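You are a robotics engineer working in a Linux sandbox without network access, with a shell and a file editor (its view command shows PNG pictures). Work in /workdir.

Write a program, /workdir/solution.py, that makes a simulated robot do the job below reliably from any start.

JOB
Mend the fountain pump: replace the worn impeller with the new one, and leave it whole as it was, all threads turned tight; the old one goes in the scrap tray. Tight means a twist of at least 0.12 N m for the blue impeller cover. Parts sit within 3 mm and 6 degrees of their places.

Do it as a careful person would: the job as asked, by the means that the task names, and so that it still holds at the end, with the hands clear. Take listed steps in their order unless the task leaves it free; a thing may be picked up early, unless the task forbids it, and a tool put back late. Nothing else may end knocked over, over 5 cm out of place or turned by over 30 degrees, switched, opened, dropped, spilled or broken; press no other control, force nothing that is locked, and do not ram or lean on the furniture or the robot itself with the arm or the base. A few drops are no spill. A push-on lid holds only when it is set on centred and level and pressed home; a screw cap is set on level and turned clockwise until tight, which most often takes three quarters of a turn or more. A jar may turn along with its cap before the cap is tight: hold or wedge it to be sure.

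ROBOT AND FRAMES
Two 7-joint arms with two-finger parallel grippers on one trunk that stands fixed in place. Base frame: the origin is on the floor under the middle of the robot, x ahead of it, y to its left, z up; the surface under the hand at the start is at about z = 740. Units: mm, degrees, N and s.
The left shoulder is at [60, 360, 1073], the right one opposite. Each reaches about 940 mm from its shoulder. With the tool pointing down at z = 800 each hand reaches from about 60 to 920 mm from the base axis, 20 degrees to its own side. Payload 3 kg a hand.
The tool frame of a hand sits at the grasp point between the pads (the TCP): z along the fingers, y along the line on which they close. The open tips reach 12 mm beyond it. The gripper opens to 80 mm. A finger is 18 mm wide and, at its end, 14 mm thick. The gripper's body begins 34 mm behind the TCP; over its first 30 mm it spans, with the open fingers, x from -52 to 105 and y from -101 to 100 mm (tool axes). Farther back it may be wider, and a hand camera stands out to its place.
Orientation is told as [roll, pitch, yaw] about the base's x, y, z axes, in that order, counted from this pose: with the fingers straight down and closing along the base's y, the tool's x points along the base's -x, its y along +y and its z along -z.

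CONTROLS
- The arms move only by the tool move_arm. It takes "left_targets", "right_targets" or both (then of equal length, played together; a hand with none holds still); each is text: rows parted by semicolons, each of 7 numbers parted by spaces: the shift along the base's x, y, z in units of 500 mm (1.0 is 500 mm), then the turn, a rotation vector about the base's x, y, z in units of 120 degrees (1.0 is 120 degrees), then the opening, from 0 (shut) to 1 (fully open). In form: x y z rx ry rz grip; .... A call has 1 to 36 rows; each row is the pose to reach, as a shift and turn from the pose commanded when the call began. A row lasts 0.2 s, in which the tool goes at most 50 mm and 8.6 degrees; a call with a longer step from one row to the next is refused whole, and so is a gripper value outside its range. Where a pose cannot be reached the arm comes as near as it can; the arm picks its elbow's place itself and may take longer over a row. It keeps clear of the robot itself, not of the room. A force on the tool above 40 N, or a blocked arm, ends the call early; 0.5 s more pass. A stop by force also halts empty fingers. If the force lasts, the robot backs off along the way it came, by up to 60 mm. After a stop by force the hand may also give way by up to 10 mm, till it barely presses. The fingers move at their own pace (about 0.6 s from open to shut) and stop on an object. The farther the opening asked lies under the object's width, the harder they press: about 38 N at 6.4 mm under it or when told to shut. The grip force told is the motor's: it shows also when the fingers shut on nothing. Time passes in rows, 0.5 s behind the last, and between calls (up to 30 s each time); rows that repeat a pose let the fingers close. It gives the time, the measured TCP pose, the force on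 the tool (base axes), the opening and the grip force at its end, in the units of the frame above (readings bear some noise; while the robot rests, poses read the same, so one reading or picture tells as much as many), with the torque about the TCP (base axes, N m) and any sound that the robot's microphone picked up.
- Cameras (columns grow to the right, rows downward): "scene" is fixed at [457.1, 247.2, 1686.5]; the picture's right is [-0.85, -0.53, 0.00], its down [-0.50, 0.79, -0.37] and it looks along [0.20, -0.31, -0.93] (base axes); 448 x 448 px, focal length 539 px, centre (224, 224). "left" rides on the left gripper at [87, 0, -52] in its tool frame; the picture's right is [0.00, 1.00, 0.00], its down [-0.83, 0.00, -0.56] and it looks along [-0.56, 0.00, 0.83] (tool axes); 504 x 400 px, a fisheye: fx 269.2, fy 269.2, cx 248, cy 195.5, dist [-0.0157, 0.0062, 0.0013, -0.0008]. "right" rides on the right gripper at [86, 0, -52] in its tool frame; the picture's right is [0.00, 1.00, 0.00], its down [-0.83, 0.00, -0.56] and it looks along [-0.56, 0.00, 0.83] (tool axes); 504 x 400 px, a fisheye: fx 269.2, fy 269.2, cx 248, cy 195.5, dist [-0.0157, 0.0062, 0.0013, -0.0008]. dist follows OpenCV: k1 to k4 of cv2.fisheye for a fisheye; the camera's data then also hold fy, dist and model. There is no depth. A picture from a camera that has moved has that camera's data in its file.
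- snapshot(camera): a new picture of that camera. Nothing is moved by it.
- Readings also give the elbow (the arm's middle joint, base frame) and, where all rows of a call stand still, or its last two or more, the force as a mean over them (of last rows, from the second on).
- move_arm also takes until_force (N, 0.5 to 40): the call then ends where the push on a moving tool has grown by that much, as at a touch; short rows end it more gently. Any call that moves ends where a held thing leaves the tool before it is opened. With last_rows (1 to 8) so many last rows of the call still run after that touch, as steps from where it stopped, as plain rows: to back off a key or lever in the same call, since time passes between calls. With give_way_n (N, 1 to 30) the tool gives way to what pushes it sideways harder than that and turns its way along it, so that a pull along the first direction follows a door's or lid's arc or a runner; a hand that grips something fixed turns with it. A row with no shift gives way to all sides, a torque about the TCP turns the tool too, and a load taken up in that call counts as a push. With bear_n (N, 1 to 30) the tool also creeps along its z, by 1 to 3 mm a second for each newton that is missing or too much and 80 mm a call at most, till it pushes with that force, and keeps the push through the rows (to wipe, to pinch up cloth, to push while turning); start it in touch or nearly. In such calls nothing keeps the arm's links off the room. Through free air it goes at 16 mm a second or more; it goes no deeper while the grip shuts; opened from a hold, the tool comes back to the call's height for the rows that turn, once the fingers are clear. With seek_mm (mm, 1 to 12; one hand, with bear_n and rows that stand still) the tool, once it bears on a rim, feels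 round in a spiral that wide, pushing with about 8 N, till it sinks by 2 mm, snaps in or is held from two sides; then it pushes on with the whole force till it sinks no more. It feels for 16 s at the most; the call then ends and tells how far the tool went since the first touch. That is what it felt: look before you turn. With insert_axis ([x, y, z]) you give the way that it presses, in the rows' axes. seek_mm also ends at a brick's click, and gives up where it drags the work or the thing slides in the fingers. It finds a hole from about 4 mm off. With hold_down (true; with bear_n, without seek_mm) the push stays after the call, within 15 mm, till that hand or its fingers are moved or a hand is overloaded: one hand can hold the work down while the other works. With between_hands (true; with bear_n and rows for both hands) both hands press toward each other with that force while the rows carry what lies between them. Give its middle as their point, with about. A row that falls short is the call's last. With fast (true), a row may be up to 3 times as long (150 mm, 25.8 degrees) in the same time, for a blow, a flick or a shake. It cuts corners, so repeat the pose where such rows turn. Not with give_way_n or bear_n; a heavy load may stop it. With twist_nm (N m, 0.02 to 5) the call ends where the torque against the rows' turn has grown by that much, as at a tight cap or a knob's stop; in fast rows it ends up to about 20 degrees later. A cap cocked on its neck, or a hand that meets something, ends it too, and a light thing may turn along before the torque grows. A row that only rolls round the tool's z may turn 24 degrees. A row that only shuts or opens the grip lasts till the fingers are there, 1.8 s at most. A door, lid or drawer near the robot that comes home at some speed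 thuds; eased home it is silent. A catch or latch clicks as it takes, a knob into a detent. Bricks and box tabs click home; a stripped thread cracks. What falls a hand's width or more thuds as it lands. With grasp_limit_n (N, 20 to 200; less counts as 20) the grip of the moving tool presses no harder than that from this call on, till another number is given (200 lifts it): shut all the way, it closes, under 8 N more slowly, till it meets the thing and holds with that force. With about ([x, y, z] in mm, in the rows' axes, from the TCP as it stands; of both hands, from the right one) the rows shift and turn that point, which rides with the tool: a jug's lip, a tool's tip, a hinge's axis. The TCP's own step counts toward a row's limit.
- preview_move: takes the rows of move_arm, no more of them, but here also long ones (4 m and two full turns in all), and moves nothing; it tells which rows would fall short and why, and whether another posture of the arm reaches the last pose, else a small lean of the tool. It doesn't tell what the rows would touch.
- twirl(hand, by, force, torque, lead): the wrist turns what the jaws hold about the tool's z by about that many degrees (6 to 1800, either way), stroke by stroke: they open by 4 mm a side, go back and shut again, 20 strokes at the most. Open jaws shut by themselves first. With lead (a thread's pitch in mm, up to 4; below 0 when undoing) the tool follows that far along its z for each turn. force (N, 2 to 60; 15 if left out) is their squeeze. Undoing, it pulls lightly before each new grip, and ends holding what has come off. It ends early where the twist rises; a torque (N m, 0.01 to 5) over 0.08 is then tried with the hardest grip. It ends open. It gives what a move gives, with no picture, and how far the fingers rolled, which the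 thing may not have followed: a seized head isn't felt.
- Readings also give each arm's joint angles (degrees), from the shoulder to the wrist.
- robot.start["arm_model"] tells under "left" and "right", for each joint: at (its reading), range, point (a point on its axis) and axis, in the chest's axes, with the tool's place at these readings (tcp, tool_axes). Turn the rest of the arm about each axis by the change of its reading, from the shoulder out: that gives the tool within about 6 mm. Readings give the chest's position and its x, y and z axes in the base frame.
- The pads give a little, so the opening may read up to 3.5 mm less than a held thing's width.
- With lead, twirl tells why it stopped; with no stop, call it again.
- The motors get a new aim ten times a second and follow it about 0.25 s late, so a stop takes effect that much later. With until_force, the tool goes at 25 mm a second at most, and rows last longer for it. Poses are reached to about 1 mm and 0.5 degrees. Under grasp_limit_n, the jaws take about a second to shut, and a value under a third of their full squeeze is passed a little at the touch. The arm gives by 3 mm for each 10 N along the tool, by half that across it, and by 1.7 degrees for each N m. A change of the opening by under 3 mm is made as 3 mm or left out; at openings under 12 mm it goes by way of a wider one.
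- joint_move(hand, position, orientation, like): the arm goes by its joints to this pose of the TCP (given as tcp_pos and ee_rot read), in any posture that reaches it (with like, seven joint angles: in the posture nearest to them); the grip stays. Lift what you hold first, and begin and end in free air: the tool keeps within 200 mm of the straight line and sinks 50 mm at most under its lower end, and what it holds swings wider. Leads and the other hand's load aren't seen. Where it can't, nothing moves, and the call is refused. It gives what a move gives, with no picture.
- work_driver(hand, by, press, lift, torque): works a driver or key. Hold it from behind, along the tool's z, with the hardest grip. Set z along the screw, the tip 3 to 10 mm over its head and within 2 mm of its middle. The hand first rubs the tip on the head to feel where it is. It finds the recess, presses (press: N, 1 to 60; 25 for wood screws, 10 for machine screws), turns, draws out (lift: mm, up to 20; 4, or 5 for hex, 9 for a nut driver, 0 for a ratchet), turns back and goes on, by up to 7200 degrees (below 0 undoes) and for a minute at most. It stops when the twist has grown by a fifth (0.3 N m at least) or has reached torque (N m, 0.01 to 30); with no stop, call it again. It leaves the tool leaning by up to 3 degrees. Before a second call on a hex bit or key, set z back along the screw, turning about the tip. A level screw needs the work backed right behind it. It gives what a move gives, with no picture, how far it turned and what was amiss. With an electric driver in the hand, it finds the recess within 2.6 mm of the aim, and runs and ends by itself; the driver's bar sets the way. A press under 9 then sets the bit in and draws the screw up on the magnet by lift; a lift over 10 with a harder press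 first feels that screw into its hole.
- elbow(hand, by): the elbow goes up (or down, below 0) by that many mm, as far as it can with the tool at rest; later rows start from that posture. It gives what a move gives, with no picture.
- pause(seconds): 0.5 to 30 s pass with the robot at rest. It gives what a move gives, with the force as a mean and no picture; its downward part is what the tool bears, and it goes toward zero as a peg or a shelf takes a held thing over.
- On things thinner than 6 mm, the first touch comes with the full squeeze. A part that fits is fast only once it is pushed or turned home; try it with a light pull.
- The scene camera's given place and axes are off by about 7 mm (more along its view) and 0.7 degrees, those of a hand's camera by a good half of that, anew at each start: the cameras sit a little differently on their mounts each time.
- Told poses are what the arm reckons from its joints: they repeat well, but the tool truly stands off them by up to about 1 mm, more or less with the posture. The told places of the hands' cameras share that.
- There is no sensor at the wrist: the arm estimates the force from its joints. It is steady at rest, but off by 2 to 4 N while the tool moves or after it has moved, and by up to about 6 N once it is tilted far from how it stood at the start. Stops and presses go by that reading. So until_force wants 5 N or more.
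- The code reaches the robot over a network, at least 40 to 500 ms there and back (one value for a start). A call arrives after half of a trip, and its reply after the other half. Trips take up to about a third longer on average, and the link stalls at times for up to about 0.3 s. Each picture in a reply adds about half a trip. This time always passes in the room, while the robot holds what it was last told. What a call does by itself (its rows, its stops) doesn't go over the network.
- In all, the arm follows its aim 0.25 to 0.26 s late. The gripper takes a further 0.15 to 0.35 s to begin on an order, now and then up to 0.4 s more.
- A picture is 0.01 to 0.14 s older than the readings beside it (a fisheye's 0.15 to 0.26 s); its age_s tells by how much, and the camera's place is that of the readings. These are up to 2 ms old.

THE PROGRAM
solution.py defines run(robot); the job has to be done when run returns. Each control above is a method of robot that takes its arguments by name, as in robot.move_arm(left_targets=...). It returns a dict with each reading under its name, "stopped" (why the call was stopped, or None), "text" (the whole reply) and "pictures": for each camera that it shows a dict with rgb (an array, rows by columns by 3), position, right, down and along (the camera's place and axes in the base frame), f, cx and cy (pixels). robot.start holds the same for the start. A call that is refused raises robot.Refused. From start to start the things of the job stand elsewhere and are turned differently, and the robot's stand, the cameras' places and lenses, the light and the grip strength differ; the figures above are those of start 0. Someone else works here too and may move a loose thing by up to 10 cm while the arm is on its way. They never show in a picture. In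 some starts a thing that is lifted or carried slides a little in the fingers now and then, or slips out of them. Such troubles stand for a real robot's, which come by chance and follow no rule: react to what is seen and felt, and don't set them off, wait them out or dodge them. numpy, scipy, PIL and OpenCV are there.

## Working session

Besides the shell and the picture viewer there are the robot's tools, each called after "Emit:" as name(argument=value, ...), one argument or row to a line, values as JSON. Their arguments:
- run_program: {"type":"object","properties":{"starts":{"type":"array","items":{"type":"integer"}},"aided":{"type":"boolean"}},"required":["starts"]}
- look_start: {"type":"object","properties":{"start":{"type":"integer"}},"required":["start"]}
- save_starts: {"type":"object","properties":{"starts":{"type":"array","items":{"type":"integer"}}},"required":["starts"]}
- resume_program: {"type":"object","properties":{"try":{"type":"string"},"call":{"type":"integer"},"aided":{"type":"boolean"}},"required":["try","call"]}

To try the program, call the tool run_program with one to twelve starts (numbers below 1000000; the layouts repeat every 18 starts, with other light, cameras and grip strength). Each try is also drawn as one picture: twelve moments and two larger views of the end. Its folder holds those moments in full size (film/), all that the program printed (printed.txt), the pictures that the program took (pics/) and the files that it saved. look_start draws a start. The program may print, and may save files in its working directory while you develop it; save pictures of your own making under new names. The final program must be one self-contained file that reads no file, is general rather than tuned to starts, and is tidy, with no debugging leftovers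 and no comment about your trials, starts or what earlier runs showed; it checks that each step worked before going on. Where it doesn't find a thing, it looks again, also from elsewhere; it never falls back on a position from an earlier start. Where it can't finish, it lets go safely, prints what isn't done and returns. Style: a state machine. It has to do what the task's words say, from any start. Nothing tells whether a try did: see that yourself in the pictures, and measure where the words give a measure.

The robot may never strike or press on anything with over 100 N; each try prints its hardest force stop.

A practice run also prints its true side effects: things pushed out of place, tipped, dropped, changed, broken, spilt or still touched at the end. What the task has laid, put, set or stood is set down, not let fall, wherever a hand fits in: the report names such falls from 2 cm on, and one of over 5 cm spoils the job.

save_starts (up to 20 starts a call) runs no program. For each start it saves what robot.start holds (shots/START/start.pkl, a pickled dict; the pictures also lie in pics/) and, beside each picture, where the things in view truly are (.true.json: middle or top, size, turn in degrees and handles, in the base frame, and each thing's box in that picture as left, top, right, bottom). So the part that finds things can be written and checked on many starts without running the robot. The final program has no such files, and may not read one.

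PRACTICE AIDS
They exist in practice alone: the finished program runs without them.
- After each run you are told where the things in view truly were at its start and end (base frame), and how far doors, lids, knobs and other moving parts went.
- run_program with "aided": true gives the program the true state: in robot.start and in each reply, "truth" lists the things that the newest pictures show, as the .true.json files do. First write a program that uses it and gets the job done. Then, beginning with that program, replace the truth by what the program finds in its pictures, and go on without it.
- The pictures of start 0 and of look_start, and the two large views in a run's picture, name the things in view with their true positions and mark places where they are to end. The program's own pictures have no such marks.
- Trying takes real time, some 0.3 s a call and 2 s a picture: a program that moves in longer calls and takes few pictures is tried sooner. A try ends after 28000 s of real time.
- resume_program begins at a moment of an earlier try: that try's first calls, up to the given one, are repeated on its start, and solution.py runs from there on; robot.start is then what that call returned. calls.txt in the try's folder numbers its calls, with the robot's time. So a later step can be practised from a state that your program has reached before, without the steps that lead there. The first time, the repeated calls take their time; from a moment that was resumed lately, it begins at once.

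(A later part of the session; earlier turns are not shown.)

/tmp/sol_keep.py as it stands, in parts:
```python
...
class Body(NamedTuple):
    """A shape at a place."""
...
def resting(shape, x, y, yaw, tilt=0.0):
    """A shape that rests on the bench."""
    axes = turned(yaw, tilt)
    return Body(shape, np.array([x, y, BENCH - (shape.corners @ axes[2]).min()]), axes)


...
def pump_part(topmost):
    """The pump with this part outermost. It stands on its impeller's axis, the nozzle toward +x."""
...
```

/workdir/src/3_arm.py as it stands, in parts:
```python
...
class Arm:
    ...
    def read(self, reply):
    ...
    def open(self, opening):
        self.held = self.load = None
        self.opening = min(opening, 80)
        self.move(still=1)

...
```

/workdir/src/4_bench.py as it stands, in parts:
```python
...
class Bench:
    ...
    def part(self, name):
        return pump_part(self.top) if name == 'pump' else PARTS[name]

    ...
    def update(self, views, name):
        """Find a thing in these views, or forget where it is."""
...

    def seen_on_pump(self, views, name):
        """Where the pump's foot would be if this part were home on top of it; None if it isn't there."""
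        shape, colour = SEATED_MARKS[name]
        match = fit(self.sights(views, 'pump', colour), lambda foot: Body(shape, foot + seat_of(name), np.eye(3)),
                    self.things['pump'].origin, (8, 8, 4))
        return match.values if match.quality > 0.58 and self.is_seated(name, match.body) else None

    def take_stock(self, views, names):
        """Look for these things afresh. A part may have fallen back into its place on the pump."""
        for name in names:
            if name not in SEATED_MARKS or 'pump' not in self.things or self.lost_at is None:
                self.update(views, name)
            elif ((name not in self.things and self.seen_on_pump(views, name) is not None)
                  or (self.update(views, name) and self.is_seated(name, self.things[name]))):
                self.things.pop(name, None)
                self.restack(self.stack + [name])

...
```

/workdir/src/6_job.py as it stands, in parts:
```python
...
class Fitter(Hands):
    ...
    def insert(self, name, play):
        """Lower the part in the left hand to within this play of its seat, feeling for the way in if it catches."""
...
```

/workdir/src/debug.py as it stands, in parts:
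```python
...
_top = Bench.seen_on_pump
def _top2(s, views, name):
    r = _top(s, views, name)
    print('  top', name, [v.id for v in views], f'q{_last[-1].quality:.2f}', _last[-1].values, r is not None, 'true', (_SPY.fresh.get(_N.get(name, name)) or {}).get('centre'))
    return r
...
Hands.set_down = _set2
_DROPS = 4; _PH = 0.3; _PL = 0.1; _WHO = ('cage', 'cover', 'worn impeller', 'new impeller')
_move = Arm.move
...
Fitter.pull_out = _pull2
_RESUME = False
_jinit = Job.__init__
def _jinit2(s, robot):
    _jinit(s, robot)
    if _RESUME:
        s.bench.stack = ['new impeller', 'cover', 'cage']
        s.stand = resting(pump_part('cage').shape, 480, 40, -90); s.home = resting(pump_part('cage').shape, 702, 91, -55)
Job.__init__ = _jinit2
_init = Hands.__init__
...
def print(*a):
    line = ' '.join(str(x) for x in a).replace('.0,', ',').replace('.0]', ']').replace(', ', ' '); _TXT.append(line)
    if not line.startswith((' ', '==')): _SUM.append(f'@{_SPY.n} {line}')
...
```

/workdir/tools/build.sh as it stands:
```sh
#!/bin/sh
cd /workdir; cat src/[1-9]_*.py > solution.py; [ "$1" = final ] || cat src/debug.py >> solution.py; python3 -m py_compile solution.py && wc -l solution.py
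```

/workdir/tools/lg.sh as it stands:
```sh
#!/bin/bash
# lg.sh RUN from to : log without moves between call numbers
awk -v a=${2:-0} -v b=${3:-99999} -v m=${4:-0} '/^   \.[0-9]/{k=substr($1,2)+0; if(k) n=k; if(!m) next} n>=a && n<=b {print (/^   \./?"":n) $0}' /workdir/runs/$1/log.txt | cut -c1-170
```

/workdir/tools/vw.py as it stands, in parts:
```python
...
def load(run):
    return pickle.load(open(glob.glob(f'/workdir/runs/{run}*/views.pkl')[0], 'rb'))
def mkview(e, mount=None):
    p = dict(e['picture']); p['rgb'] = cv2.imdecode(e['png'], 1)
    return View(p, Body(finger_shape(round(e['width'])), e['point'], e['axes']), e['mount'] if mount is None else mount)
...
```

Emit:
run_program(
  starts=[42,43,44,45,46,47],
  aided=true,
)

```text
start 42: the program ran to its end; ended at 1021 s after 608 calls; force stops 0; side effects: none; picture: runs/043_start42/film.png
truly, at the start (base frame, mm): fountain pump middle [663.0, 135.0, 784.0], turned -139.0 degrees; new impeller middle [761.0, 177.0, 773.0], turned 80.0 degrees; blue impeller cover middle [680.0, 149.0, 810.0], turned -139.0 degrees; grey strainer cage middle [680.0, 149.0, 819.0], turned -139.0 degrees; scrap tray top [710.0, -235.0, 744.0], turned -90.0 degrees; scrap tray middle [710.0, -235.0, 757.0], turned -90.0 degrees; leaflet middle [939.0, -24.0, 873.0], turned -90.0 degrees
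truly, at the end (base frame, mm): fountain pump middle [663.0, 136.0, 784.0], turned -141.0 degrees; blue impeller cover middle [680.0, 150.0, 810.0], turned 176.0 degrees; grey strainer cage middle [680.0, 150.0, 819.0], turned 93.0 degrees; worn impeller middle [710.0, -238.0, 777.0], turned -90.0 degrees; scrap tray top [710.0, -235.0, 744.0], turned -90.0 degrees; scrap tray middle [710.0, -235.0, 757.0], turned -90.0 degrees
@65 take_off_cage: the cage slipped out of the fingers
@131 take_out_worn: the worn impeller slipped out of the fingers
@218 put_on_cover: the cover slipped (TEST DROP)
@336 put_on_cage: the fingers missed the cage
@417 put_on_cage: the cage slipped (TEST DROP)
@469 put_on_cage: the cage slipped (TEST DROP)
@582 The pump is mended.

start 43: the program ran to its end; ended at 1107 s after 576 calls; force stops 0; side effects: none; picture: runs/043_start43/film.png
truly, at the start (base frame, mm): fountain pump middle [720.0, -85.0, 784.0], turned -32.0 degrees; new impeller middle [727.0, 59.0, 773.0], turned 85.0 degrees; blue impeller cover middle [701.0, -73.0, 810.0], turned -32.0 degrees; grey strainer cage middle [701.0, -73.0, 819.0], turned -32.0 degrees; scrap tray top [760.0, -335.0, 744.0], turned -90.0 degrees; leaflet middle [983.0, -47.0, 873.0], turned -93.0 degrees; scrap tray middle [760.0, -335.0, 757.0], turned -90.0 degrees
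truly, at the end (base frame, mm): fountain pump middle [720.0, -85.0, 784.0], turned -30.0 degrees; blue impeller cover middle [701.0, -73.0, 810.0], turned -63.0 degrees; grey strainer cage middle [701.0, -73.0, 819.0], turned 92.0 degrees; worn impeller middle [762.0, -337.0, 777.0], turned -114.0 degrees; scrap tray top [760.0, -335.0, 744.0], turned -90.0 degrees; scrap tray middle [760.0, -335.0, 757.0], turned -90.0 degrees
@70 take_off_cage: the cage slipped out of the fingers
@154 take_out_worn: the worn impeller slipped out of the fingers
@189 put_in_new: the new impeller slipped (TEST DROP)
@293 put_on_cage: the cage has slid in the fingers
@324 put_on_cage: the cage slipped (TEST DROP)
@359 put_on_cage: the cage slipped (TEST DROP)
@417 put_on_cage: the cage slipped (TEST DROP)
@554 The pump is mended.

start 44: the program ran to its end; ended at 853 s after 497 calls; force stops 0; side effects: none; picture: runs/043_start44/film.png
truly, at the start (base frame, mm): fountain pump middle [690.0, 62.0, 784.0], turned -109.0 degrees; new impeller middle [631.0, 187.0, 773.0], turned 148.0 degrees; blue impeller cover middle [697.0, 84.0, 810.0], turned -109.0 degrees; grey strainer cage middle [697.0, 84.0, 819.0], turned -109.0 degrees; scrap tray top [710.0, -135.0, 744.0], turned -90.0 degrees; scrap tray middle [710.0, -135.0, 757.0], turned -90.0 degrees
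truly, at the end (base frame, mm): fountain pump middle [690.0, 61.0, 784.0], turned -111.0 degrees; blue impeller cover middle [698.0, 82.0, 810.0], turned -140.0 degrees; grey strainer cage middle [698.0, 82.0, 819.0], turned -168.0 degrees; worn impeller middle [711.0, -134.0, 777.0], turned -122.0 degrees; scrap tray top [710.0, -135.0, 744.0], turned -90.0 degrees
@114 take_off_cover: the cover slipped (TEST DROP)
@304 put_on_cage: the cage slipped (TEST DROP)
@340 put_on_cage: the fingers missed the cage
@476 The pump is mended.

start 45: the program ran to its end; ended at 619 s after 350 calls; force stops 0; side effects: fp cover on the floor; picture: runs/043_start45/film.png
truly, at the start (base frame, mm): fountain pump middle [563.0, 57.0, 784.0], turned -141.0 degrees; new impeller middle [680.0, 62.0, 773.0], turned -120.0 degrees; blue impeller cover middle [580.0, 71.0, 810.0], turned -141.0 degrees; grey strainer cage middle [580.0, 71.0, 819.0], turned -141.0 degrees; scrap tray top [710.0, -185.0, 744.0], turned -90.0 degrees; scrap tray middle [710.0, -185.0, 757.0], turned -90.0 degrees; leaflet middle [895.0, 35.0, 873.0], turned -89.0 degrees
truly, at the end (base frame, mm): fountain pump middle [480.0, 17.0, 784.0], turned -91.0 degrees; new impeller middle [680.0, 62.0, 773.0], turned -120.0 degrees; grey strainer cage middle [461.0, 261.0, 761.0], turned 107.0 degrees; worn impeller middle [480.0, 40.0, 799.0], turned -90.0 degrees; scrap tray top [710.0, -185.0, 744.0], turned -90.0 degrees; scrap tray middle [710.0, -185.0, 757.0], turned -90.0 degrees
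@68 take_off_cage: the cage slipped (TEST DROP)
@114 take_off_cover: the cover slipped (TEST DROP)
@192 search: cannot find the cover
@264 search: cannot find the cover
@346 search: cannot find the cover
@349 Not done: fitting the new impeller screwing the cover on tight snapping the cage on scrapping the worn impeller putting the pump back the last look

start 46: the program ran to its end; ended at 892 s after 498 calls; force stops 0; side effects: none; picture: runs/043_start46/film.png
truly, at the start (base frame, mm): fountain pump middle [584.0, 68.0, 784.0], turned -120.0 degrees; new impeller middle [699.0, 59.0, 773.0], turned 147.0 degrees; blue impeller cover middle [595.0, 87.0, 810.0], turned -120.0 degrees; grey strainer cage middle [595.0, 87.0, 819.0], turned -120.0 degrees; scrap tray top [710.0, -235.0, 744.0], turned -90.0 degrees; scrap tray middle [710.0, -235.0, 757.0], turned -90.0 degrees; leaflet middle [876.0, 130.0, 873.0], turned -93.0 degrees
truly, at the end (base frame, mm): fountain pump middle [582.0, 68.0, 784.0], turned -122.0 degrees; blue impeller cover middle [594.0, 87.0, 810.0], turned -155.0 degrees; grey strainer cage middle [594.0, 87.0, 819.0], turned 119.0 degrees; worn impeller middle [714.0, -238.0, 777.0], turned -90.0 degrees; scrap tray top [710.0, -235.0, 744.0], turned -90.0 degrees; scrap tray middle [710.0, -235.0, 757.0], turned -90.0 degrees
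@64 take_off_cage: the cage slipped (TEST DROP)
@161 put_in_new: the new impeller slipped (TEST DROP)
@304 put_on_cage: the cage slipped (TEST DROP)
@332 take_off_cage: the cage slipped (TEST DROP)
@379 put_on_cage: the cage does not rest where or how it was believed to
@481 The pump is mended.

start 47: the program ran to its end; ended at 691 s after 402 calls; force stops 0; side effects: fp worn was dropped, not set down; picture: runs/043_start47/film.png
truly, at the start (base frame, mm): fountain pump middle [754.0, 199.0, 784.0], turned -38.0 degrees; new impeller middle [742.0, 86.0, 773.0], turned 19.0 degrees; blue impeller cover middle [736.0, 213.0, 810.0], turned -38.0 degrees; grey strainer cage middle [736.0, 213.0, 819.0], turned -38.0 degrees; scrap tray top [760.0, -185.0, 744.0], turned -90.0 degrees; scrap tray middle [760.0, -185.0, 757.0], turned -90.0 degrees
truly, at the end (base frame, mm): fountain pump middle [479.0, 16.0, 784.0], turned -90.0 degrees; new impeller middle [479.0, 39.0, 799.0], turned -6.0 degrees; blue impeller cover middle [472.0, 47.0, 819.0], turned 56.0 degrees; grey strainer cage middle [459.0, 293.0, 761.0], turned -90.0 degrees; worn impeller middle [468.0, 110.0, 755.0], turned -171.0 degrees; scrap tray top [760.0, -185.0, 744.0], turned -90.0 degrees
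@137 take_out_worn: the worn impeller slipped (TEST DROP)
@204 put_on_cover: the cover slipped (TEST DROP)
@220 tighten_cover: the cover is not seen on top of the pump
@234 tighten_cover: the cover is not seen on top of the pump
@247 tighten_cover: the cover is not seen on top of the pump
@263 tighten_cover: the cover is not seen on top of the pump
@276 tighten_cover: the cover is not seen on top of the pump
@289 tighten_cover: the cover is not seen on top of the pump
@305 tighten_cover: the cover is not seen on top of the pump
@319 tighten_cover: the cover is not seen on top of the pump
@339 tighten_cover: the cover is not seen on top of the pump
@355 tighten_cover: the cover is not seen on top of the pump
@369 tighten_cover: the cover is not seen on top of the pump
@382 tighten_cover: the cover is not seen on top of the pump
@396 Not done: screwing the cover on tight snapping the cage on scrapping the worn impeller putting the pump back the last look
```

```bash
cd /workdir; tools/lg.sh 043_start47 204 250 | cut -c1-150 | grep -v "rest " | head -30; python3 - <<'EOF'
import sys; sys.path.insert(0, '/workdir/tools')
from vw import *
L = load('043_start47')
ids = [k for k, e in enumerate(L) if 204 < e['n'] < 222]
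print(ids, [L[k]['caller'] for k in ids], L[ids[-1]]['truth']['blue impeller cover'])
ims = [cv2.resize(mkview(L[k]).picture['rgb'][90:310, 138:358], None, fx=1.6, fy=1.6) for k in ids[:4]]
cv2.imwrite('/workdir/view/a.png', np.hstack(ims)[..., ::-1])
EOF
```

```text
204put_on_cover: the cover slipped (TEST DROP)
204== free_hands
207  joint_move left [ -1. -28.  -2. 158.  -1.  50.  -2.] None
207== search
212  top cover [30 31] q0.59 [472.5  46.8 747.7] True true [473 47 820]
212  see worn impeller v[30 31] q0.76/0.76 n1  err [-1.1 -1.  -0.3] tilt 81/81 true [468 110 755]
212== tighten_cover
218  top cover [32 33] q0.54 [472.4  46.1 747.6] False true [472 47 820]
218tighten_cover: the cover is not seen on top of the pump
218== free_hands
221== search
226  top cover [34 35] q0.58 [472.3  46.6 747.3] True true [472 47 820]
226  see worn impeller v[34 35] q0.79/0.79 n1  err [-1.1 -0.9 -0.3] tilt 81/81 true [468 110 755]
226== tighten_cover
232  top cover [36 37] q0.54 [472.1  46.2 747.6] False true [472 47 819]
232tighten_cover: the cover is not seen on top of the pump
232== free_hands
235== search
239  top cover [38 39] q0.60 [472.2  46.6 748. ] True true [472 47 819]
239  see worn impeller v[38 39] q0.79/0.79 n1  err [-1.2 -1.  -0.3] tilt 81/81 true [468 110 755]
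239== tighten_cover
245  top cover [40 41] q0.53 [472.   46.2 747.9] False true [472 47 819]
245tighten_cover: the cover is not seen on top of the pump
245== free_hands
249  joint_move left [ -2. -28.  -2. 158.  -1.  50.  -2.] None
249== search
[30, 31, 32, 33] ['look_from', 'look_from', 'inspect', 'inspect'] {'name': 'blue impeller cover', 'centre': [472.0, 47.0, 820.0], 'size': [48.0, 48.0, 24.0], 'yaw': 55.0, 'tilt': 27, 'foot_top_z': [795.0, 844.0]}
```

View /workdir/view/a.png

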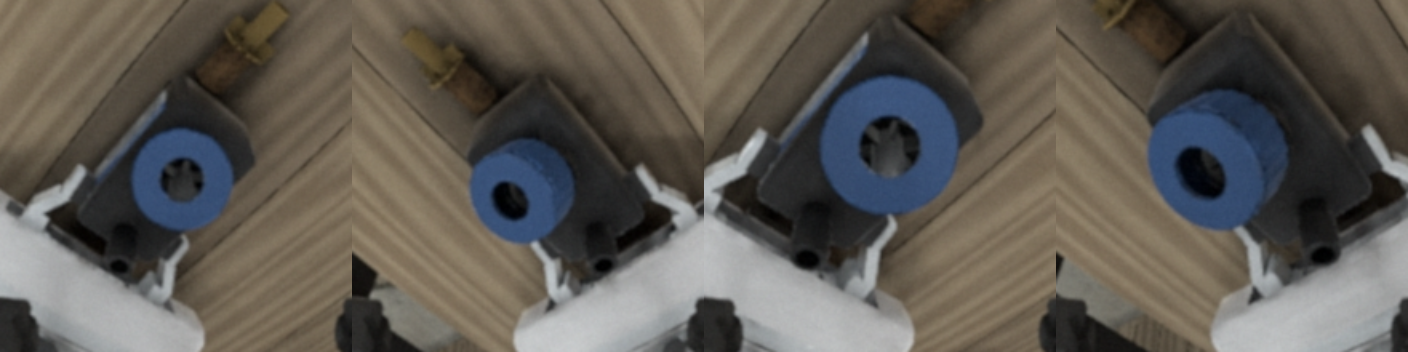

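```bash
cd /workdir && cat > tools/tops.py <<'EOF'
import glob, re, numpy as np, collections
ins = collections.defaultdict(list)
for p in sorted(glob.glob('/workdir/runs/0[234][0-9]_*/log.txt')):
    st = None; last = None
    for l in open(p):
        if l.startswith('=='): st = l[3:].strip()
        m = re.match(r'  top (.*?) \[.*?\] q([\d.]+) \[(.*?)\] (True|False) true (.*)', l)
        if not m: continue
        v = np.array(m[3].split(), float)
        if st == 'search' and float(m[2]) > 0.45: print(p.split('/')[-2], m[1], m[2], m[4], 'off', None if last is None else (v - last).round(1), m[5])
        elif st != 'search' and m[4] == 'True': last = np.array([*v[:2], 740]); ins[m[1]].append(float(m[2]))
for n, q in ins.items(): print(n, len(q), np.percentile(q, [0, 2, 10, 50]).round(2))
EOF
python3 tools/tops.py | awk '!s[$1$2$4]++' | cut -c1-130
```

```text
026_start18 worn impeller 0.46 False off [  1.6  -3.6 -10.4] [456 50 821]
026_start19 cover 0.64 False off [ 71.5 163.4 -55.7] [549 201 752]
026_start20 worn impeller 0.63 False off [ 88.9 -30.2 -20.4] [446 -111 755]
026_start22 cover 0.61 True off [0.1 7.9 7.9] [478 47 820]
026_start22 cover 0.56 False off [-0.4  8.1  8. ] [477 47 820]
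026_start23 cover 0.74 False off [-84.1 108.4 -54.8] [396 148 752]
026_start23 worn impeller 0.49 False off [ 84.2 -26.  -16.9] [639 -3 755]
026_start24 new impeller 0.48 False off [-0.3 -0.8  0. ] [481 38 799]
026_start24 new impeller 0.69 True off [ 0.8 -1.1 -0.6] [481 38 799]
028_start21 cover 0.61 False off [ 31.1 101.5 -58.3] [511 140 752]
028_start27 worn impeller 0.46 False off [ 26.5 -64.8 -27. ] [587 91 773]
028_start28 worn impeller 0.81 False off [166.8  41.2 -26.1] [649 79 773]
028_start28 worn impeller 0.52 False off [ 81.4 -14.9 -17.4] [631 -59 755]
028_start28 worn impeller 0.55 False off [ 83.7   9.9 -18.3] [631 24 755]
029_start31 cage 0.57 False off [ -2.   -5.6 -21.1] [409 259 761]
029_start37 worn impeller 0.54 False off [  23.3 -102.4  -34.8] [664 -234 755]
036_start8 cover 0.86 True off [-4.2 -2.1  1.7] [480 40 815]
036_start8 worn impeller 0.69 True off [ 0.  -1.2 -1.2] [480 38 799]
043_start42 cage 0.55 False off [  9.1   3.  -14.5] [474 181 761]
043_start42 worn impeller 0.75 True off [-0.6 -0.5 -0.1] [478 39 799]
043_start42 cover 0.73 False off [ 55.2 186.1 -59.1] [535 225 752]
043_start42 cage 0.89 True off [0.  0.4 0.7] [480 35 820]
043_start43 new impeller 0.70 True off [ 0.9  2.  -0.4] [478 37 799]
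043_start43 cage 0.87 True off [ 1.   0.9 -1.2] [479 36 820]
043_start44 cover 0.85 True off [0.  0.  4.4] [481 40 815]
043_start46 cage 0.91 True off [-0.1  0.   1.8] [477 39 820]
043_start47 cover 0.59 True off [-5.   7.   7.7] [473 47 820]
cage 115 [0.83 0.84 0.86 0.91]
cover 227 [0.73 0.75 0.81 0.87]
worn impeller 53 [0.65 0.67 0.68 0.72]
None 66 [0.72 0.75 0.78 0.84]
new impeller 110 [0.58 0.62 0.7  0.76]
```

```bash
cd /workdir && python3 - <<'EOF'
import sys; sys.path.insert(0, '/workdir/tools')
def sub(path, old, new):
    s = open(path).read()
    assert s.count(old) == 1, (path, old, s.count(old))
    open(path, 'w').write(s.replace(old, new))
sub('src/4_bench.py', 'def seen_on_pump(self, views, name):', 'def seen_on_pump(self, views, name, least=0.58):')
sub('src/4_bench.py', 'match.quality > 0.58 and', 'match.quality > least and')
sub('src/4_bench.py', 'self.seen_on_pump(views, name) is not None)', 'self.seen_on_pump(views, name, least=0.64) is not None)')
sub('src/4_bench.py', '''"""Look for these things afresh. A part may have fallen back into its place on the pump."""''',
    '''"""Look for these things afresh. A part that has fallen back onto the pump has to sit there squarely."""''')
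sub('src/debug.py', '''def _top2(s, views, name):
    r = _top(s, views, name)''', '''def _top2(s, views, name, **k):
    r = _top(s, views, name, **k)''')
from vw import *
L = load('043_start47'); e = L[30]
things = {n: (o.round(1).tolist(), a.round(4).tolist()) for n, (o, a) in e['things'].items()}
mounts = [next(x['mount'] for x in L[::-1] if x['side'] == s).round(1).tolist() for s in ('left', 'right')]
sub('src/debug.py', '''        s.bench.stack = ['new impeller', 'cover', 'cage']
        s.stand = resting(pump_part('cage').shape, 480, 40, -90); s.home = resting(pump_part('cage').shape, 702, 91, -55)
''', f'''        s.bench.stack = {e['stack']}; s.bench.fast = set(); s.calibrated = s.pump_is_held = True; s.right.opening = 0
        s.left.mount_error, s.right.mount_error = np.array({mounts}); s.bench.lost_at = np.array({e['lost_at'].round().tolist()})
        s.things.update({{n: Body(s.bench.part(n).shape, np.array(o), np.array(a)) for n, (o, a) in {things}.items()}})
        s.stand = resting(pump_part('cage').shape, 480, 40, -90); s.home = resting(pump_part('cage').shape, 736, 213, -38)
''')
EOF
sed -i 's/^_RESUME = False/_RESUME = True/; s/^_DROPS = 4;/_DROPS = 0;/' src/debug.py && tools/build.sh && python3 -c "import solution"; awk 'length > 120 {print FILENAME": "FNR}' src/[1-9]*.py; grep -v preview runs/043_start47/calls.txt | sed -n 204,210p; grep -h "TEST pull" runs/043*/log.txt
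```

```text
1854 solution.py
210 360.0 s move_arm
211 361.1 s move_arm
212 364.3 s move_arm
213 365.3 s move_arm
214 367.4 s joint_move
215 370.5 s move_arm
216 371.7 s pause
```

```bash
cd /workdir; ls; ls runs | tail -20; cat src/debug.py; cat tools/build.sh; wc -l src/*.py solution.py
```

```text
__pycache__
bak
pics
runs
shots
solution.py
src
start0
tools
view
039_start0
039_start10
039_start13
039_start4
040_start1
040_start11
040_start12
040_start14
040_start16
040_start17
040_start2
040_start5
041_start2
042_start2
043_start42
043_start43
043_start44
043_start45
043_start46
043_start47


# ================= development harness (not part of the final program)
import pickle as _pk, traceback as _tb, sys as _sys
np.set_printoptions(precision=1, suppress=True, linewidth=200)
_N = {'pump': 'fountain pump', 'cage': 'grey strainer cage', 'cover': 'blue impeller cover', 'tray': 'scrap tray'}
_LOG = []
class _Spy:
    def __init__(s, robot):
        s.r = robot; s.start = robot.start; s.Refused = robot.Refused; s.truth = {}; s.t = 0; s.n = 0; s.fresh = {}
        s.note(robot.start)
    def note(s, r):
        tr = r.get('truth') or []
        if isinstance(tr, dict): tr = tr.get('things', [])
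        s.fresh = {t['name']: t for t in tr if 'centre' in t}; s.truth.update(s.fresh); s.t = r.get('t', s.t)
    def __getattr__(s, k):
        def call(**kw):
            r = getattr(s.r, k)(**kw); s.note(r); s.n += k != 'preview_move'
            if k in ('move_arm', 'joint_move'): s.last = r
            if k in ('joint_move', 'elbow'): print(f'  {k}', kw['hand'], np.round(r[kw['hand'] + '_joint angles']), r['stopped'])
            h = 'right' if 'right_targets' in kw else 'left'
            if k == 'move_arm':
                rows = kw[h + '_targets'].split(';'); o = {a: b for a, b in kw.items() if 'targets' not in a}
                heard = [l for l in r['text'].split('\n') if l.startswith('heard') or 'first touch' in l]
                print(f"   .{s.n} t{s.t:.0f} {h[0]} {len(rows)}r {r[h+'_tcp_pos']} {r[h+'_ee_rot']} w{r[h+'_grip_width']} F{r.get(h+'_mean force', r[h+'_contact_force'])} T{r[h+'_torque'][2]} {' '.join(f'{a}={b}' for a, b in o.items())} {(r['stopped'] or '').split('): ')[-1][:46]} {heard or ''}")
            if k == 'preview_move' and 'short' in r['text']: print('   .0 preview', r['text'][:130])
            return r
        return call
def _err(name, body):
    t = _SPY.truth.get(_N.get(name, name))
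    if t is None or body is None: return 'no truth'
    mid = {'pump': np.array([22.5, 0, 44.]), 'leaflet': np.array([96.5, 0, 133.])}.get(name, body.shape.middle)
    e = body.to_world(mid) - t['centre']
    dy = f" yaw {wrapped(body.yaw - t['yaw']):.0f}" if name == 'pump' else ''
    return f"err {e}{dy} tilt {body.tilt:.0f}/{t['tilt']} true {t['centre']}" + ('' if t['name'] in _SPY.fresh else ' STALE')
_look = Arm.look
def _look2(s):
    v = _look(s); v.id = len(_LOG)
    _LOG.append(dict(side=s.side, picture={k: x for k, x in v.picture.items() if k != 'rgb'}, png=cv2.imencode('.png', v.picture['rgb'])[1], point=s.point, axes=s.axes, width=s.width, mount=s.mount_error, truth=dict(_SPY.truth), fresh=list(_SPY.fresh),
                     held=s.held, load=s.load and (s.load.origin, s.load.axes), stack=list(_JOB.bench.stack), things={n: (b.origin, b.axes) for n, b in _JOB.things.items()},
                     hands=[(a.side, a.point, a.axes, a.width) for a in _JOB.bench.arms], caller=_sys._getframe(1).f_code.co_name, lost_at=_JOB.bench.lost_at, n=_SPY.n))
    return v
Arm.look = _look2
_fit = fit; _last = []
def fit(*a, **k):
    m = _fit(*a, **k); _last.append(m); return m
_update = Bench.update
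def _update2(s, views, name):
    _last.clear(); _SH.clear(); ok = _update(s, views, name)
    print(f"  see {name} v{[v.id for v in views]} q{_last[0].quality if _last else 0:.2f}/{best(_last).quality:.2f} n{len(_last)} {'' if ok else 'NOT FOUND'}", _err(name, s.things.get(name) or best(_last).body), *_SH)
    return ok
Bench.update = _update2
_SH = []; _shading = Sight.shading
def _shading2(s, body, height):
    r = _shading(s, body, height)
    if r is not None: _SH.append(f'shade{height:.0f}={r:.2f}')
    return r
Sight.shading = _shading2
_slide = Hands.confirm_load
def _slide2(s, arm):
    _last.clear()
    try: _slide(s, arm)
    finally: m = best(_last); print(f"  load {arm.held} v{len(_LOG)-1} a{m.agreement:.2f} s{m.in_view:.2f} d{m.values} model", _err(arm.held, arm.load_at()))
Hands.confirm_load = _slide2
_top = Bench.seen_on_pump
def _top2(s, views, name, **k):
    r = _top(s, views, name, **k)
    print('  top', name, [v.id for v in views], f'q{_last[-1].quality:.2f}', _last[-1].values, r is not None, 'true', (_SPY.fresh.get(_N.get(name, name)) or {}).get('centre'))
    return r
Bench.seen_on_pump = _top2
_next = Job.next_state
def _next2(s):
    st = _next(s); print('==', st and st.__name__); return st
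Job.next_state = _next2
_wd = Hands.withdraw
def _wd2(s, arm):
    n = _SPY.n; _wd(s, arm)
    if _SPY.n > n: print('   .0 rest', arm.side, np.array(_SPY.last[arm.side + '_joint angles']).round())
Hands.withdraw = _wd2
_pick = Hands.pick
def _pick2(s, g):
    print(f'  pick {g.name} {g.arm.side} {g.pose.point} yaw {g.pose.yaw:.0f} tilt {g.pose.tilt:.0f} body yaw {s.things[g.name].yaw:.0f} tilt {s.things[g.name].tilt:.0f}'); return _pick(s, g)
Hands.pick = _pick2
_set = Hands.set_down
def _set2(s, arm, g):
    print(f'  put {arm.held} {g.point} yaw {g.yaw:.0f} tilt {g.tilt:.0f}'); return _set(s, arm, g)
Hands.set_down = _set2
_DROPS = 0; _PH = 0.3; _PL = 0.1; _WHO = ('cage', 'cover', 'worn impeller', 'new impeller')
_move = Arm.move
def _move2(s, goal=None, step=45, turn=8, still=0, **o):
    global _DROPS
    if _DROPS and s.held in _WHO and goal and not o and apart(goal.point, s.pose.point) > 40:
        if _RNG.random() < (_PH if s.load_at().lowest > BENCH + 60 else _PL):
            _DROPS -= 1; f = _RNG.random() ** 1.5
            if apart(goal.point, _JOB.things['pump'].origin) < 10: f = 1 - f
            name, s.held = s.held, None
            _move(s, Pose(*(a + (b - a) * f for a, b in zip(s.pose, goal))), step, turn)
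            s.open(s.width + 12); s.shut(0)
            raise Setback(f'the {name} slipped (TEST DROP)')
    return _move(s, goal, step, turn, still, **o)
Arm.move = _move2
_AWKWARD = {}
_park = Hands.park
def _park2(s, arm, wish, clear_of=None):
    name = arm.held
    if name not in _AWKWARD or not s.pump_is_held: return _park(s, arm, wish, clear_of)
    spots = _AWKWARD.pop(name); x, y = spots[_PICK % len(spots)]
    s.leave_pump(arm)
    for dx, yaw in product(range(0, 60, 6), (-90, -60, -120, -30, -150, 0)):
        goal = placing(arm.load, np.array([x + dx, y, BENCH]), yaw)
        if s.bench.room(arm, goal, 80) > 8 and arm.can_follow(goal.raised(30), goal): break
    s.carry(arm, goal); s.set_down(arm, goal); s.withdraw(arm)
    print('TEST parked', name, goal.point); s.bench.forget(name)
Hands.park = _park2
_FORCE_PULL = True; _PULLED = {}
_move_part = Fitter.move_part
def _move_part2(s, name, clear_of=None):
    global pinches
    b = s.things[name]
    if _FORCE_PULL and b.leans and not s.bench.is_aloft(name) and not _PULLED.get(name) and s.choose_grasp(name, s.arms):
        _PULLED[name] = True; every = pinches
        pinches = lambda body: list(every(body))[3:]
        try: print('TEST pull by the ends', name, s.pull_out(name))
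        finally: pinches = every
        if name not in s.things: raise Setback('TEST lost')
    return _move_part(s, name, clear_of)
Fitter.move_part = _move_part2
_pull = Fitter.pull_out
def _pull2(s, name):
    print('  pull out', name); return _pull(s, name)
Fitter.pull_out = _pull2
_RESUME = True
_jinit = Job.__init__
def _jinit2(s, robot):
    _jinit(s, robot)
    if _RESUME:
        s.bench.stack = ['new impeller']; s.bench.fast = set(); s.calibrated = s.pump_is_held = True; s.right.opening = 0
        s.left.mount_error, s.right.mount_error = np.array([[2.3, -3.2, -1.3], [5.0, -1.2, -9.0]]); s.bench.lost_at = np.array([477.0, 42.0, 865.0])
        s.things.update({n: Body(s.bench.part(n).shape, np.array(o), np.array(a)) for n, (o, a) in {'leaflet': ([878.6, 45.1, 740.0], [[0.995, 0.0998, 0.0], [-0.0998, 0.995, -0.0], [-0.0, 0.0, 1.0]]), 'tray': ([761.9, -184.2, 740.0], [[0.0033, 1.0, 0.0], [-1.0, 0.0033, -0.0], [-0.0, 0.0, 1.0]]), 'pump': ([477.5, 39.8, 740.0], [[-0.0046, 1.0, -0.0], [-1.0, -0.0046, -0.0], [-0.0, 0.0, 1.0]]), 'cage': ([458.1, 292.8, 740.0], [[0.0017, 1.0, 0.0], [-1.0, 0.0017, -0.0], [-0.0, 0.0, 1.0]]), 'worn impeller': ([468.0, 76.5, 749.5], [[-0.0055, -0.9994, -0.0346], [0.1563, -0.035, 0.9871], [-0.9877, 0.0, 0.1564]])}.items()})
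        s.stand = resting(pump_part('cage').shape, 480, 40, -90); s.home = resting(pump_part('cage').shape, 736, 213, -38)
Job.__init__ = _jinit2
_init = Hands.__init__
def _init2(s, robot):
    global _JOB
    _init(s, robot); _JOB = s
Hands.__init__ = _init2
_run = run
_print = print; _TXT = []; _SUM = []
def print(*a):
    line = ' '.join(str(x) for x in a).replace('.0,', ',').replace('.0]', ']').replace(', ', ' '); _TXT.append(line)
    if not line.startswith((' ', '==')): _SUM.append(f'@{_SPY.n} {line}')
def run(robot):
    global _SPY, _RNG, _PICK
    _SPY = _Spy(robot); _RNG = np.random.default_rng(int(sum(p['rgb'].sum() for p in robot.start['pictures'].values())))
    _PICK = int(_RNG.integers(3))
    try: _run(_SPY)
    except Setback as e: print('SETBACK', e)
    except Exception: print('CRASH', _tb.format_exc()[-700:])
    _pk.dump(_LOG, open('views.pkl', 'wb'))
    print('  mounts', _JOB.left.mount_error, _JOB.right.mount_error)
    open('log.txt', 'w').write('\n'.join(_TXT) + '\n')
    _print('\n'.join(_SUM)[-1100:])
#!/bin/sh
cd /workdir; cat src/[1-9]_*.py > solution.py; [ "$1" = final ] || cat src/debug.py >> solution.py; python3 -m py_compile solution.py && wc -l solution.py
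   232 src/1_shapes.py
   216 src/2_vision.py
   206 src/3_arm.py
   219 src/4_bench.py
   332 src/5_hands.py
   487 src/6_job.py
   162 src/debug.py
  1854 solution.py
  3708 total
```

Emit:
resume_program(
  try="043_start47",
  call=214,
  aided=true,
)

```text
start 47: the program ran to its end; ended at 791 s after 247 calls; force stops 0; side effects: none; picture: runs/044_start47/film.png
truly, at the start (base frame, mm): fountain pump middle [754.0, 199.0, 784.0], turned -38.0 degrees; new impeller middle [742.0, 86.0, 773.0], turned 19.0 degrees; blue impeller cover middle [736.0, 213.0, 810.0], turned -38.0 degrees; grey strainer cage middle [736.0, 213.0, 819.0], turned -38.0 degrees; scrap tray top [760.0, -185.0, 744.0], turned -90.0 degrees; scrap tray middle [760.0, -185.0, 757.0], turned -90.0 degrees
truly, at the end (base frame, mm): fountain pump middle [753.0, 200.0, 784.0], turned -37.0 degrees; blue impeller cover middle [735.0, 213.0, 810.0], turned -17.0 degrees; grey strainer cage middle [735.0, 213.0, 819.0], turned -36.0 degrees; worn impeller middle [762.0, -182.0, 777.0], turned -76.0 degrees; scrap tray top [760.0, -185.0, 744.0], turned -90.0 degrees
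@143 TEST pull by the ends worn impeller False
@235 The pump is mended.
```

```bash
cd /workdir; grep -v '^   \.' runs/044_start47/log.txt | cut -c1-190 | head -150
```

```text
== search
  top cover [0 1] q0.58 [472.4  47.  747.9] False true [472 47 820]
  see cover v[0 1] q0.17/0.90 n29  err [ 0.2 -0.7 -1.7] tilt 26/27 true [472 47 820] shade24=1.00
  see worn impeller v[0 1] q0.77/0.77 n1  err [-1.1 -0.8 -0.3] tilt 81/81 true [468 110 755]
== rescue_stray
  pick cover left [471.   48.6 823.6] yaw -63 tilt -15 body yaw 117 tilt 26
  put cover [572.2 159.8 759.2] yaw 0 tilt 11
  see cover v[2] q0.63/0.77 n2  err [-0.1  0.2  0. ] tilt 0/0 true [571 160 752] shade24=0.96
== put_on_cover
  top new impeller [3 4] q0.76 [478.2  38.9 739.7] True true [479 39 799]
  pick cover left [570.9 160.2 756.5] yaw -75 tilt 0 body yaw 180 tilt 0
  see cover v[5] q0.68/0.77 n2  err [-1.  -0.6  0. ] tilt 0/0 true [571 160 752] shade24=0.96
  see cover v[6] q0.62/0.71 n2  err [-0.9 -0.9  0. ] tilt 0/0 true [571 160 752] shade24=0.91
  load cover v7 a0.68 s0.64 d[-0.2] model err [-1.1 -0.5  0.2] tilt 0/0 true [573 145 860]
== tighten_cover
  top cover [8 9] q0.82 [478.7  38.3 744. ] True true [479 38 815]
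  top cover [10 11] q0.81 [478.9  38.4 739.3] True true [480 39 810]
== put_on_cage
  top cover [12 13] q0.82 [478.7  38.5 739.3] True true [480 38 810]
  pick cage left [458.1 292.8 768. ] yaw -60 tilt 0 body yaw -90 tilt 0
  see cage v[14] q0.78/0.78 n1  err [-0.7 -0.7  0. ] tilt 0/0 true [459 293 761] shade42=0.96
  see cage v[15] q0.79/0.79 n1  err [-0.4 -0.8  0. ] tilt 0/0 true [459 293 761] shade42=0.94
  load cage v16 a0.62 s0.42 d[0.2] model err [-0.2 -0.2  0.1] tilt 0/0 true [549 169 869]
  top cage [17 18] q0.91 [478.5  38.8 739. ] True true [479 38 819]
== scrap_worn
  pull out worn impeller
TEST pull by the ends worn impeller False
  pick worn impeller left [466.  138.  759.2] yaw -88 tilt -25 body yaw 92 tilt 81
  see worn impeller v[19] q0.80/0.80 n1  err [-1.3 -2.1 -0.3] tilt 81/81 true [468 110 755]
  see worn impeller v[20] q0.77/0.77 n1  err [-1.1 -3.2 -0.3] tilt 81/81 true [468 110 755]
  put worn impeller [588.9 138.5 802.3] yaw -30 tilt 56
  see worn impeller v[21] q0.85/0.85 n1  err [ 0.1 -0.5  0. ] tilt 0/0 true [589 140 773]
  joint_move left [ -1. -28.  -2. 158.  -1.  50.  -2.] None
  pick worn impeller right [589.1 139.5 800. ] yaw 0 tilt 0 body yaw 150 tilt 0
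  see worn impeller v[22] q0.85/0.85 n1  err [-1.7 -1.   0. ] tilt 0/0 true [589 140 773]
  see worn impeller v[23] q0.77/0.77 n1  err [-1.6 -0.9  0. ] tilt 0/0 true [589 140 773]
  load worn impeller v24 a0.67 s0.53 d[-0.4] model err [-1.8 -0.6  0. ] tilt 0/1 true [627 -182 824]
  see tray v[25] q0.66/0.66 n1  err [ 0.2 -0.3  0. ] tilt 0/0 true [760 -185 757]
  put worn impeller [ 760.2 -182.7  803.3] yaw 0 tilt 0
  see worn impeller v[26] q0.55/0.55 n8  err [ 2.3 -1.2 -4. ] tilt 0/0 true [762 -182 777]
== return_pump
  pick pump left [478.5  38.8 826. ] yaw -105 tilt 0 body yaw -90 tilt 0
  see pump v[27] q0.75/0.75 n1  err [-1.1  0.3  0. ] yaw 1 tilt 0/0 true [479 16 784]
  see pump v[28] q0.64/0.64 n1  err [-1.1  0.5  0. ] yaw 0 tilt 0/0 true [479 16 784]
  put pump [735.3 212.7 826.3] yaw -51 tilt 0
  see pump v[29] q0.71/0.71 n1  err [-0.1 -0.3  0. ] yaw 0 tilt 0/0 true [753 200 784]
== check_tray
  see tray v[30] q0.74/0.74 n1  err [0.4 0.3 0. ] tilt 0/0 true [760 -185 757]
  see worn impeller v[31] q0.61/0.61 n1  err [ 1.3  0.1 -4. ] tilt 0/0 true [762 -182 777]
== None
The pump is mended.
  mounts [ 2.3 -3.2 -1.3] [ 5.  -1.2 -9. ]
```

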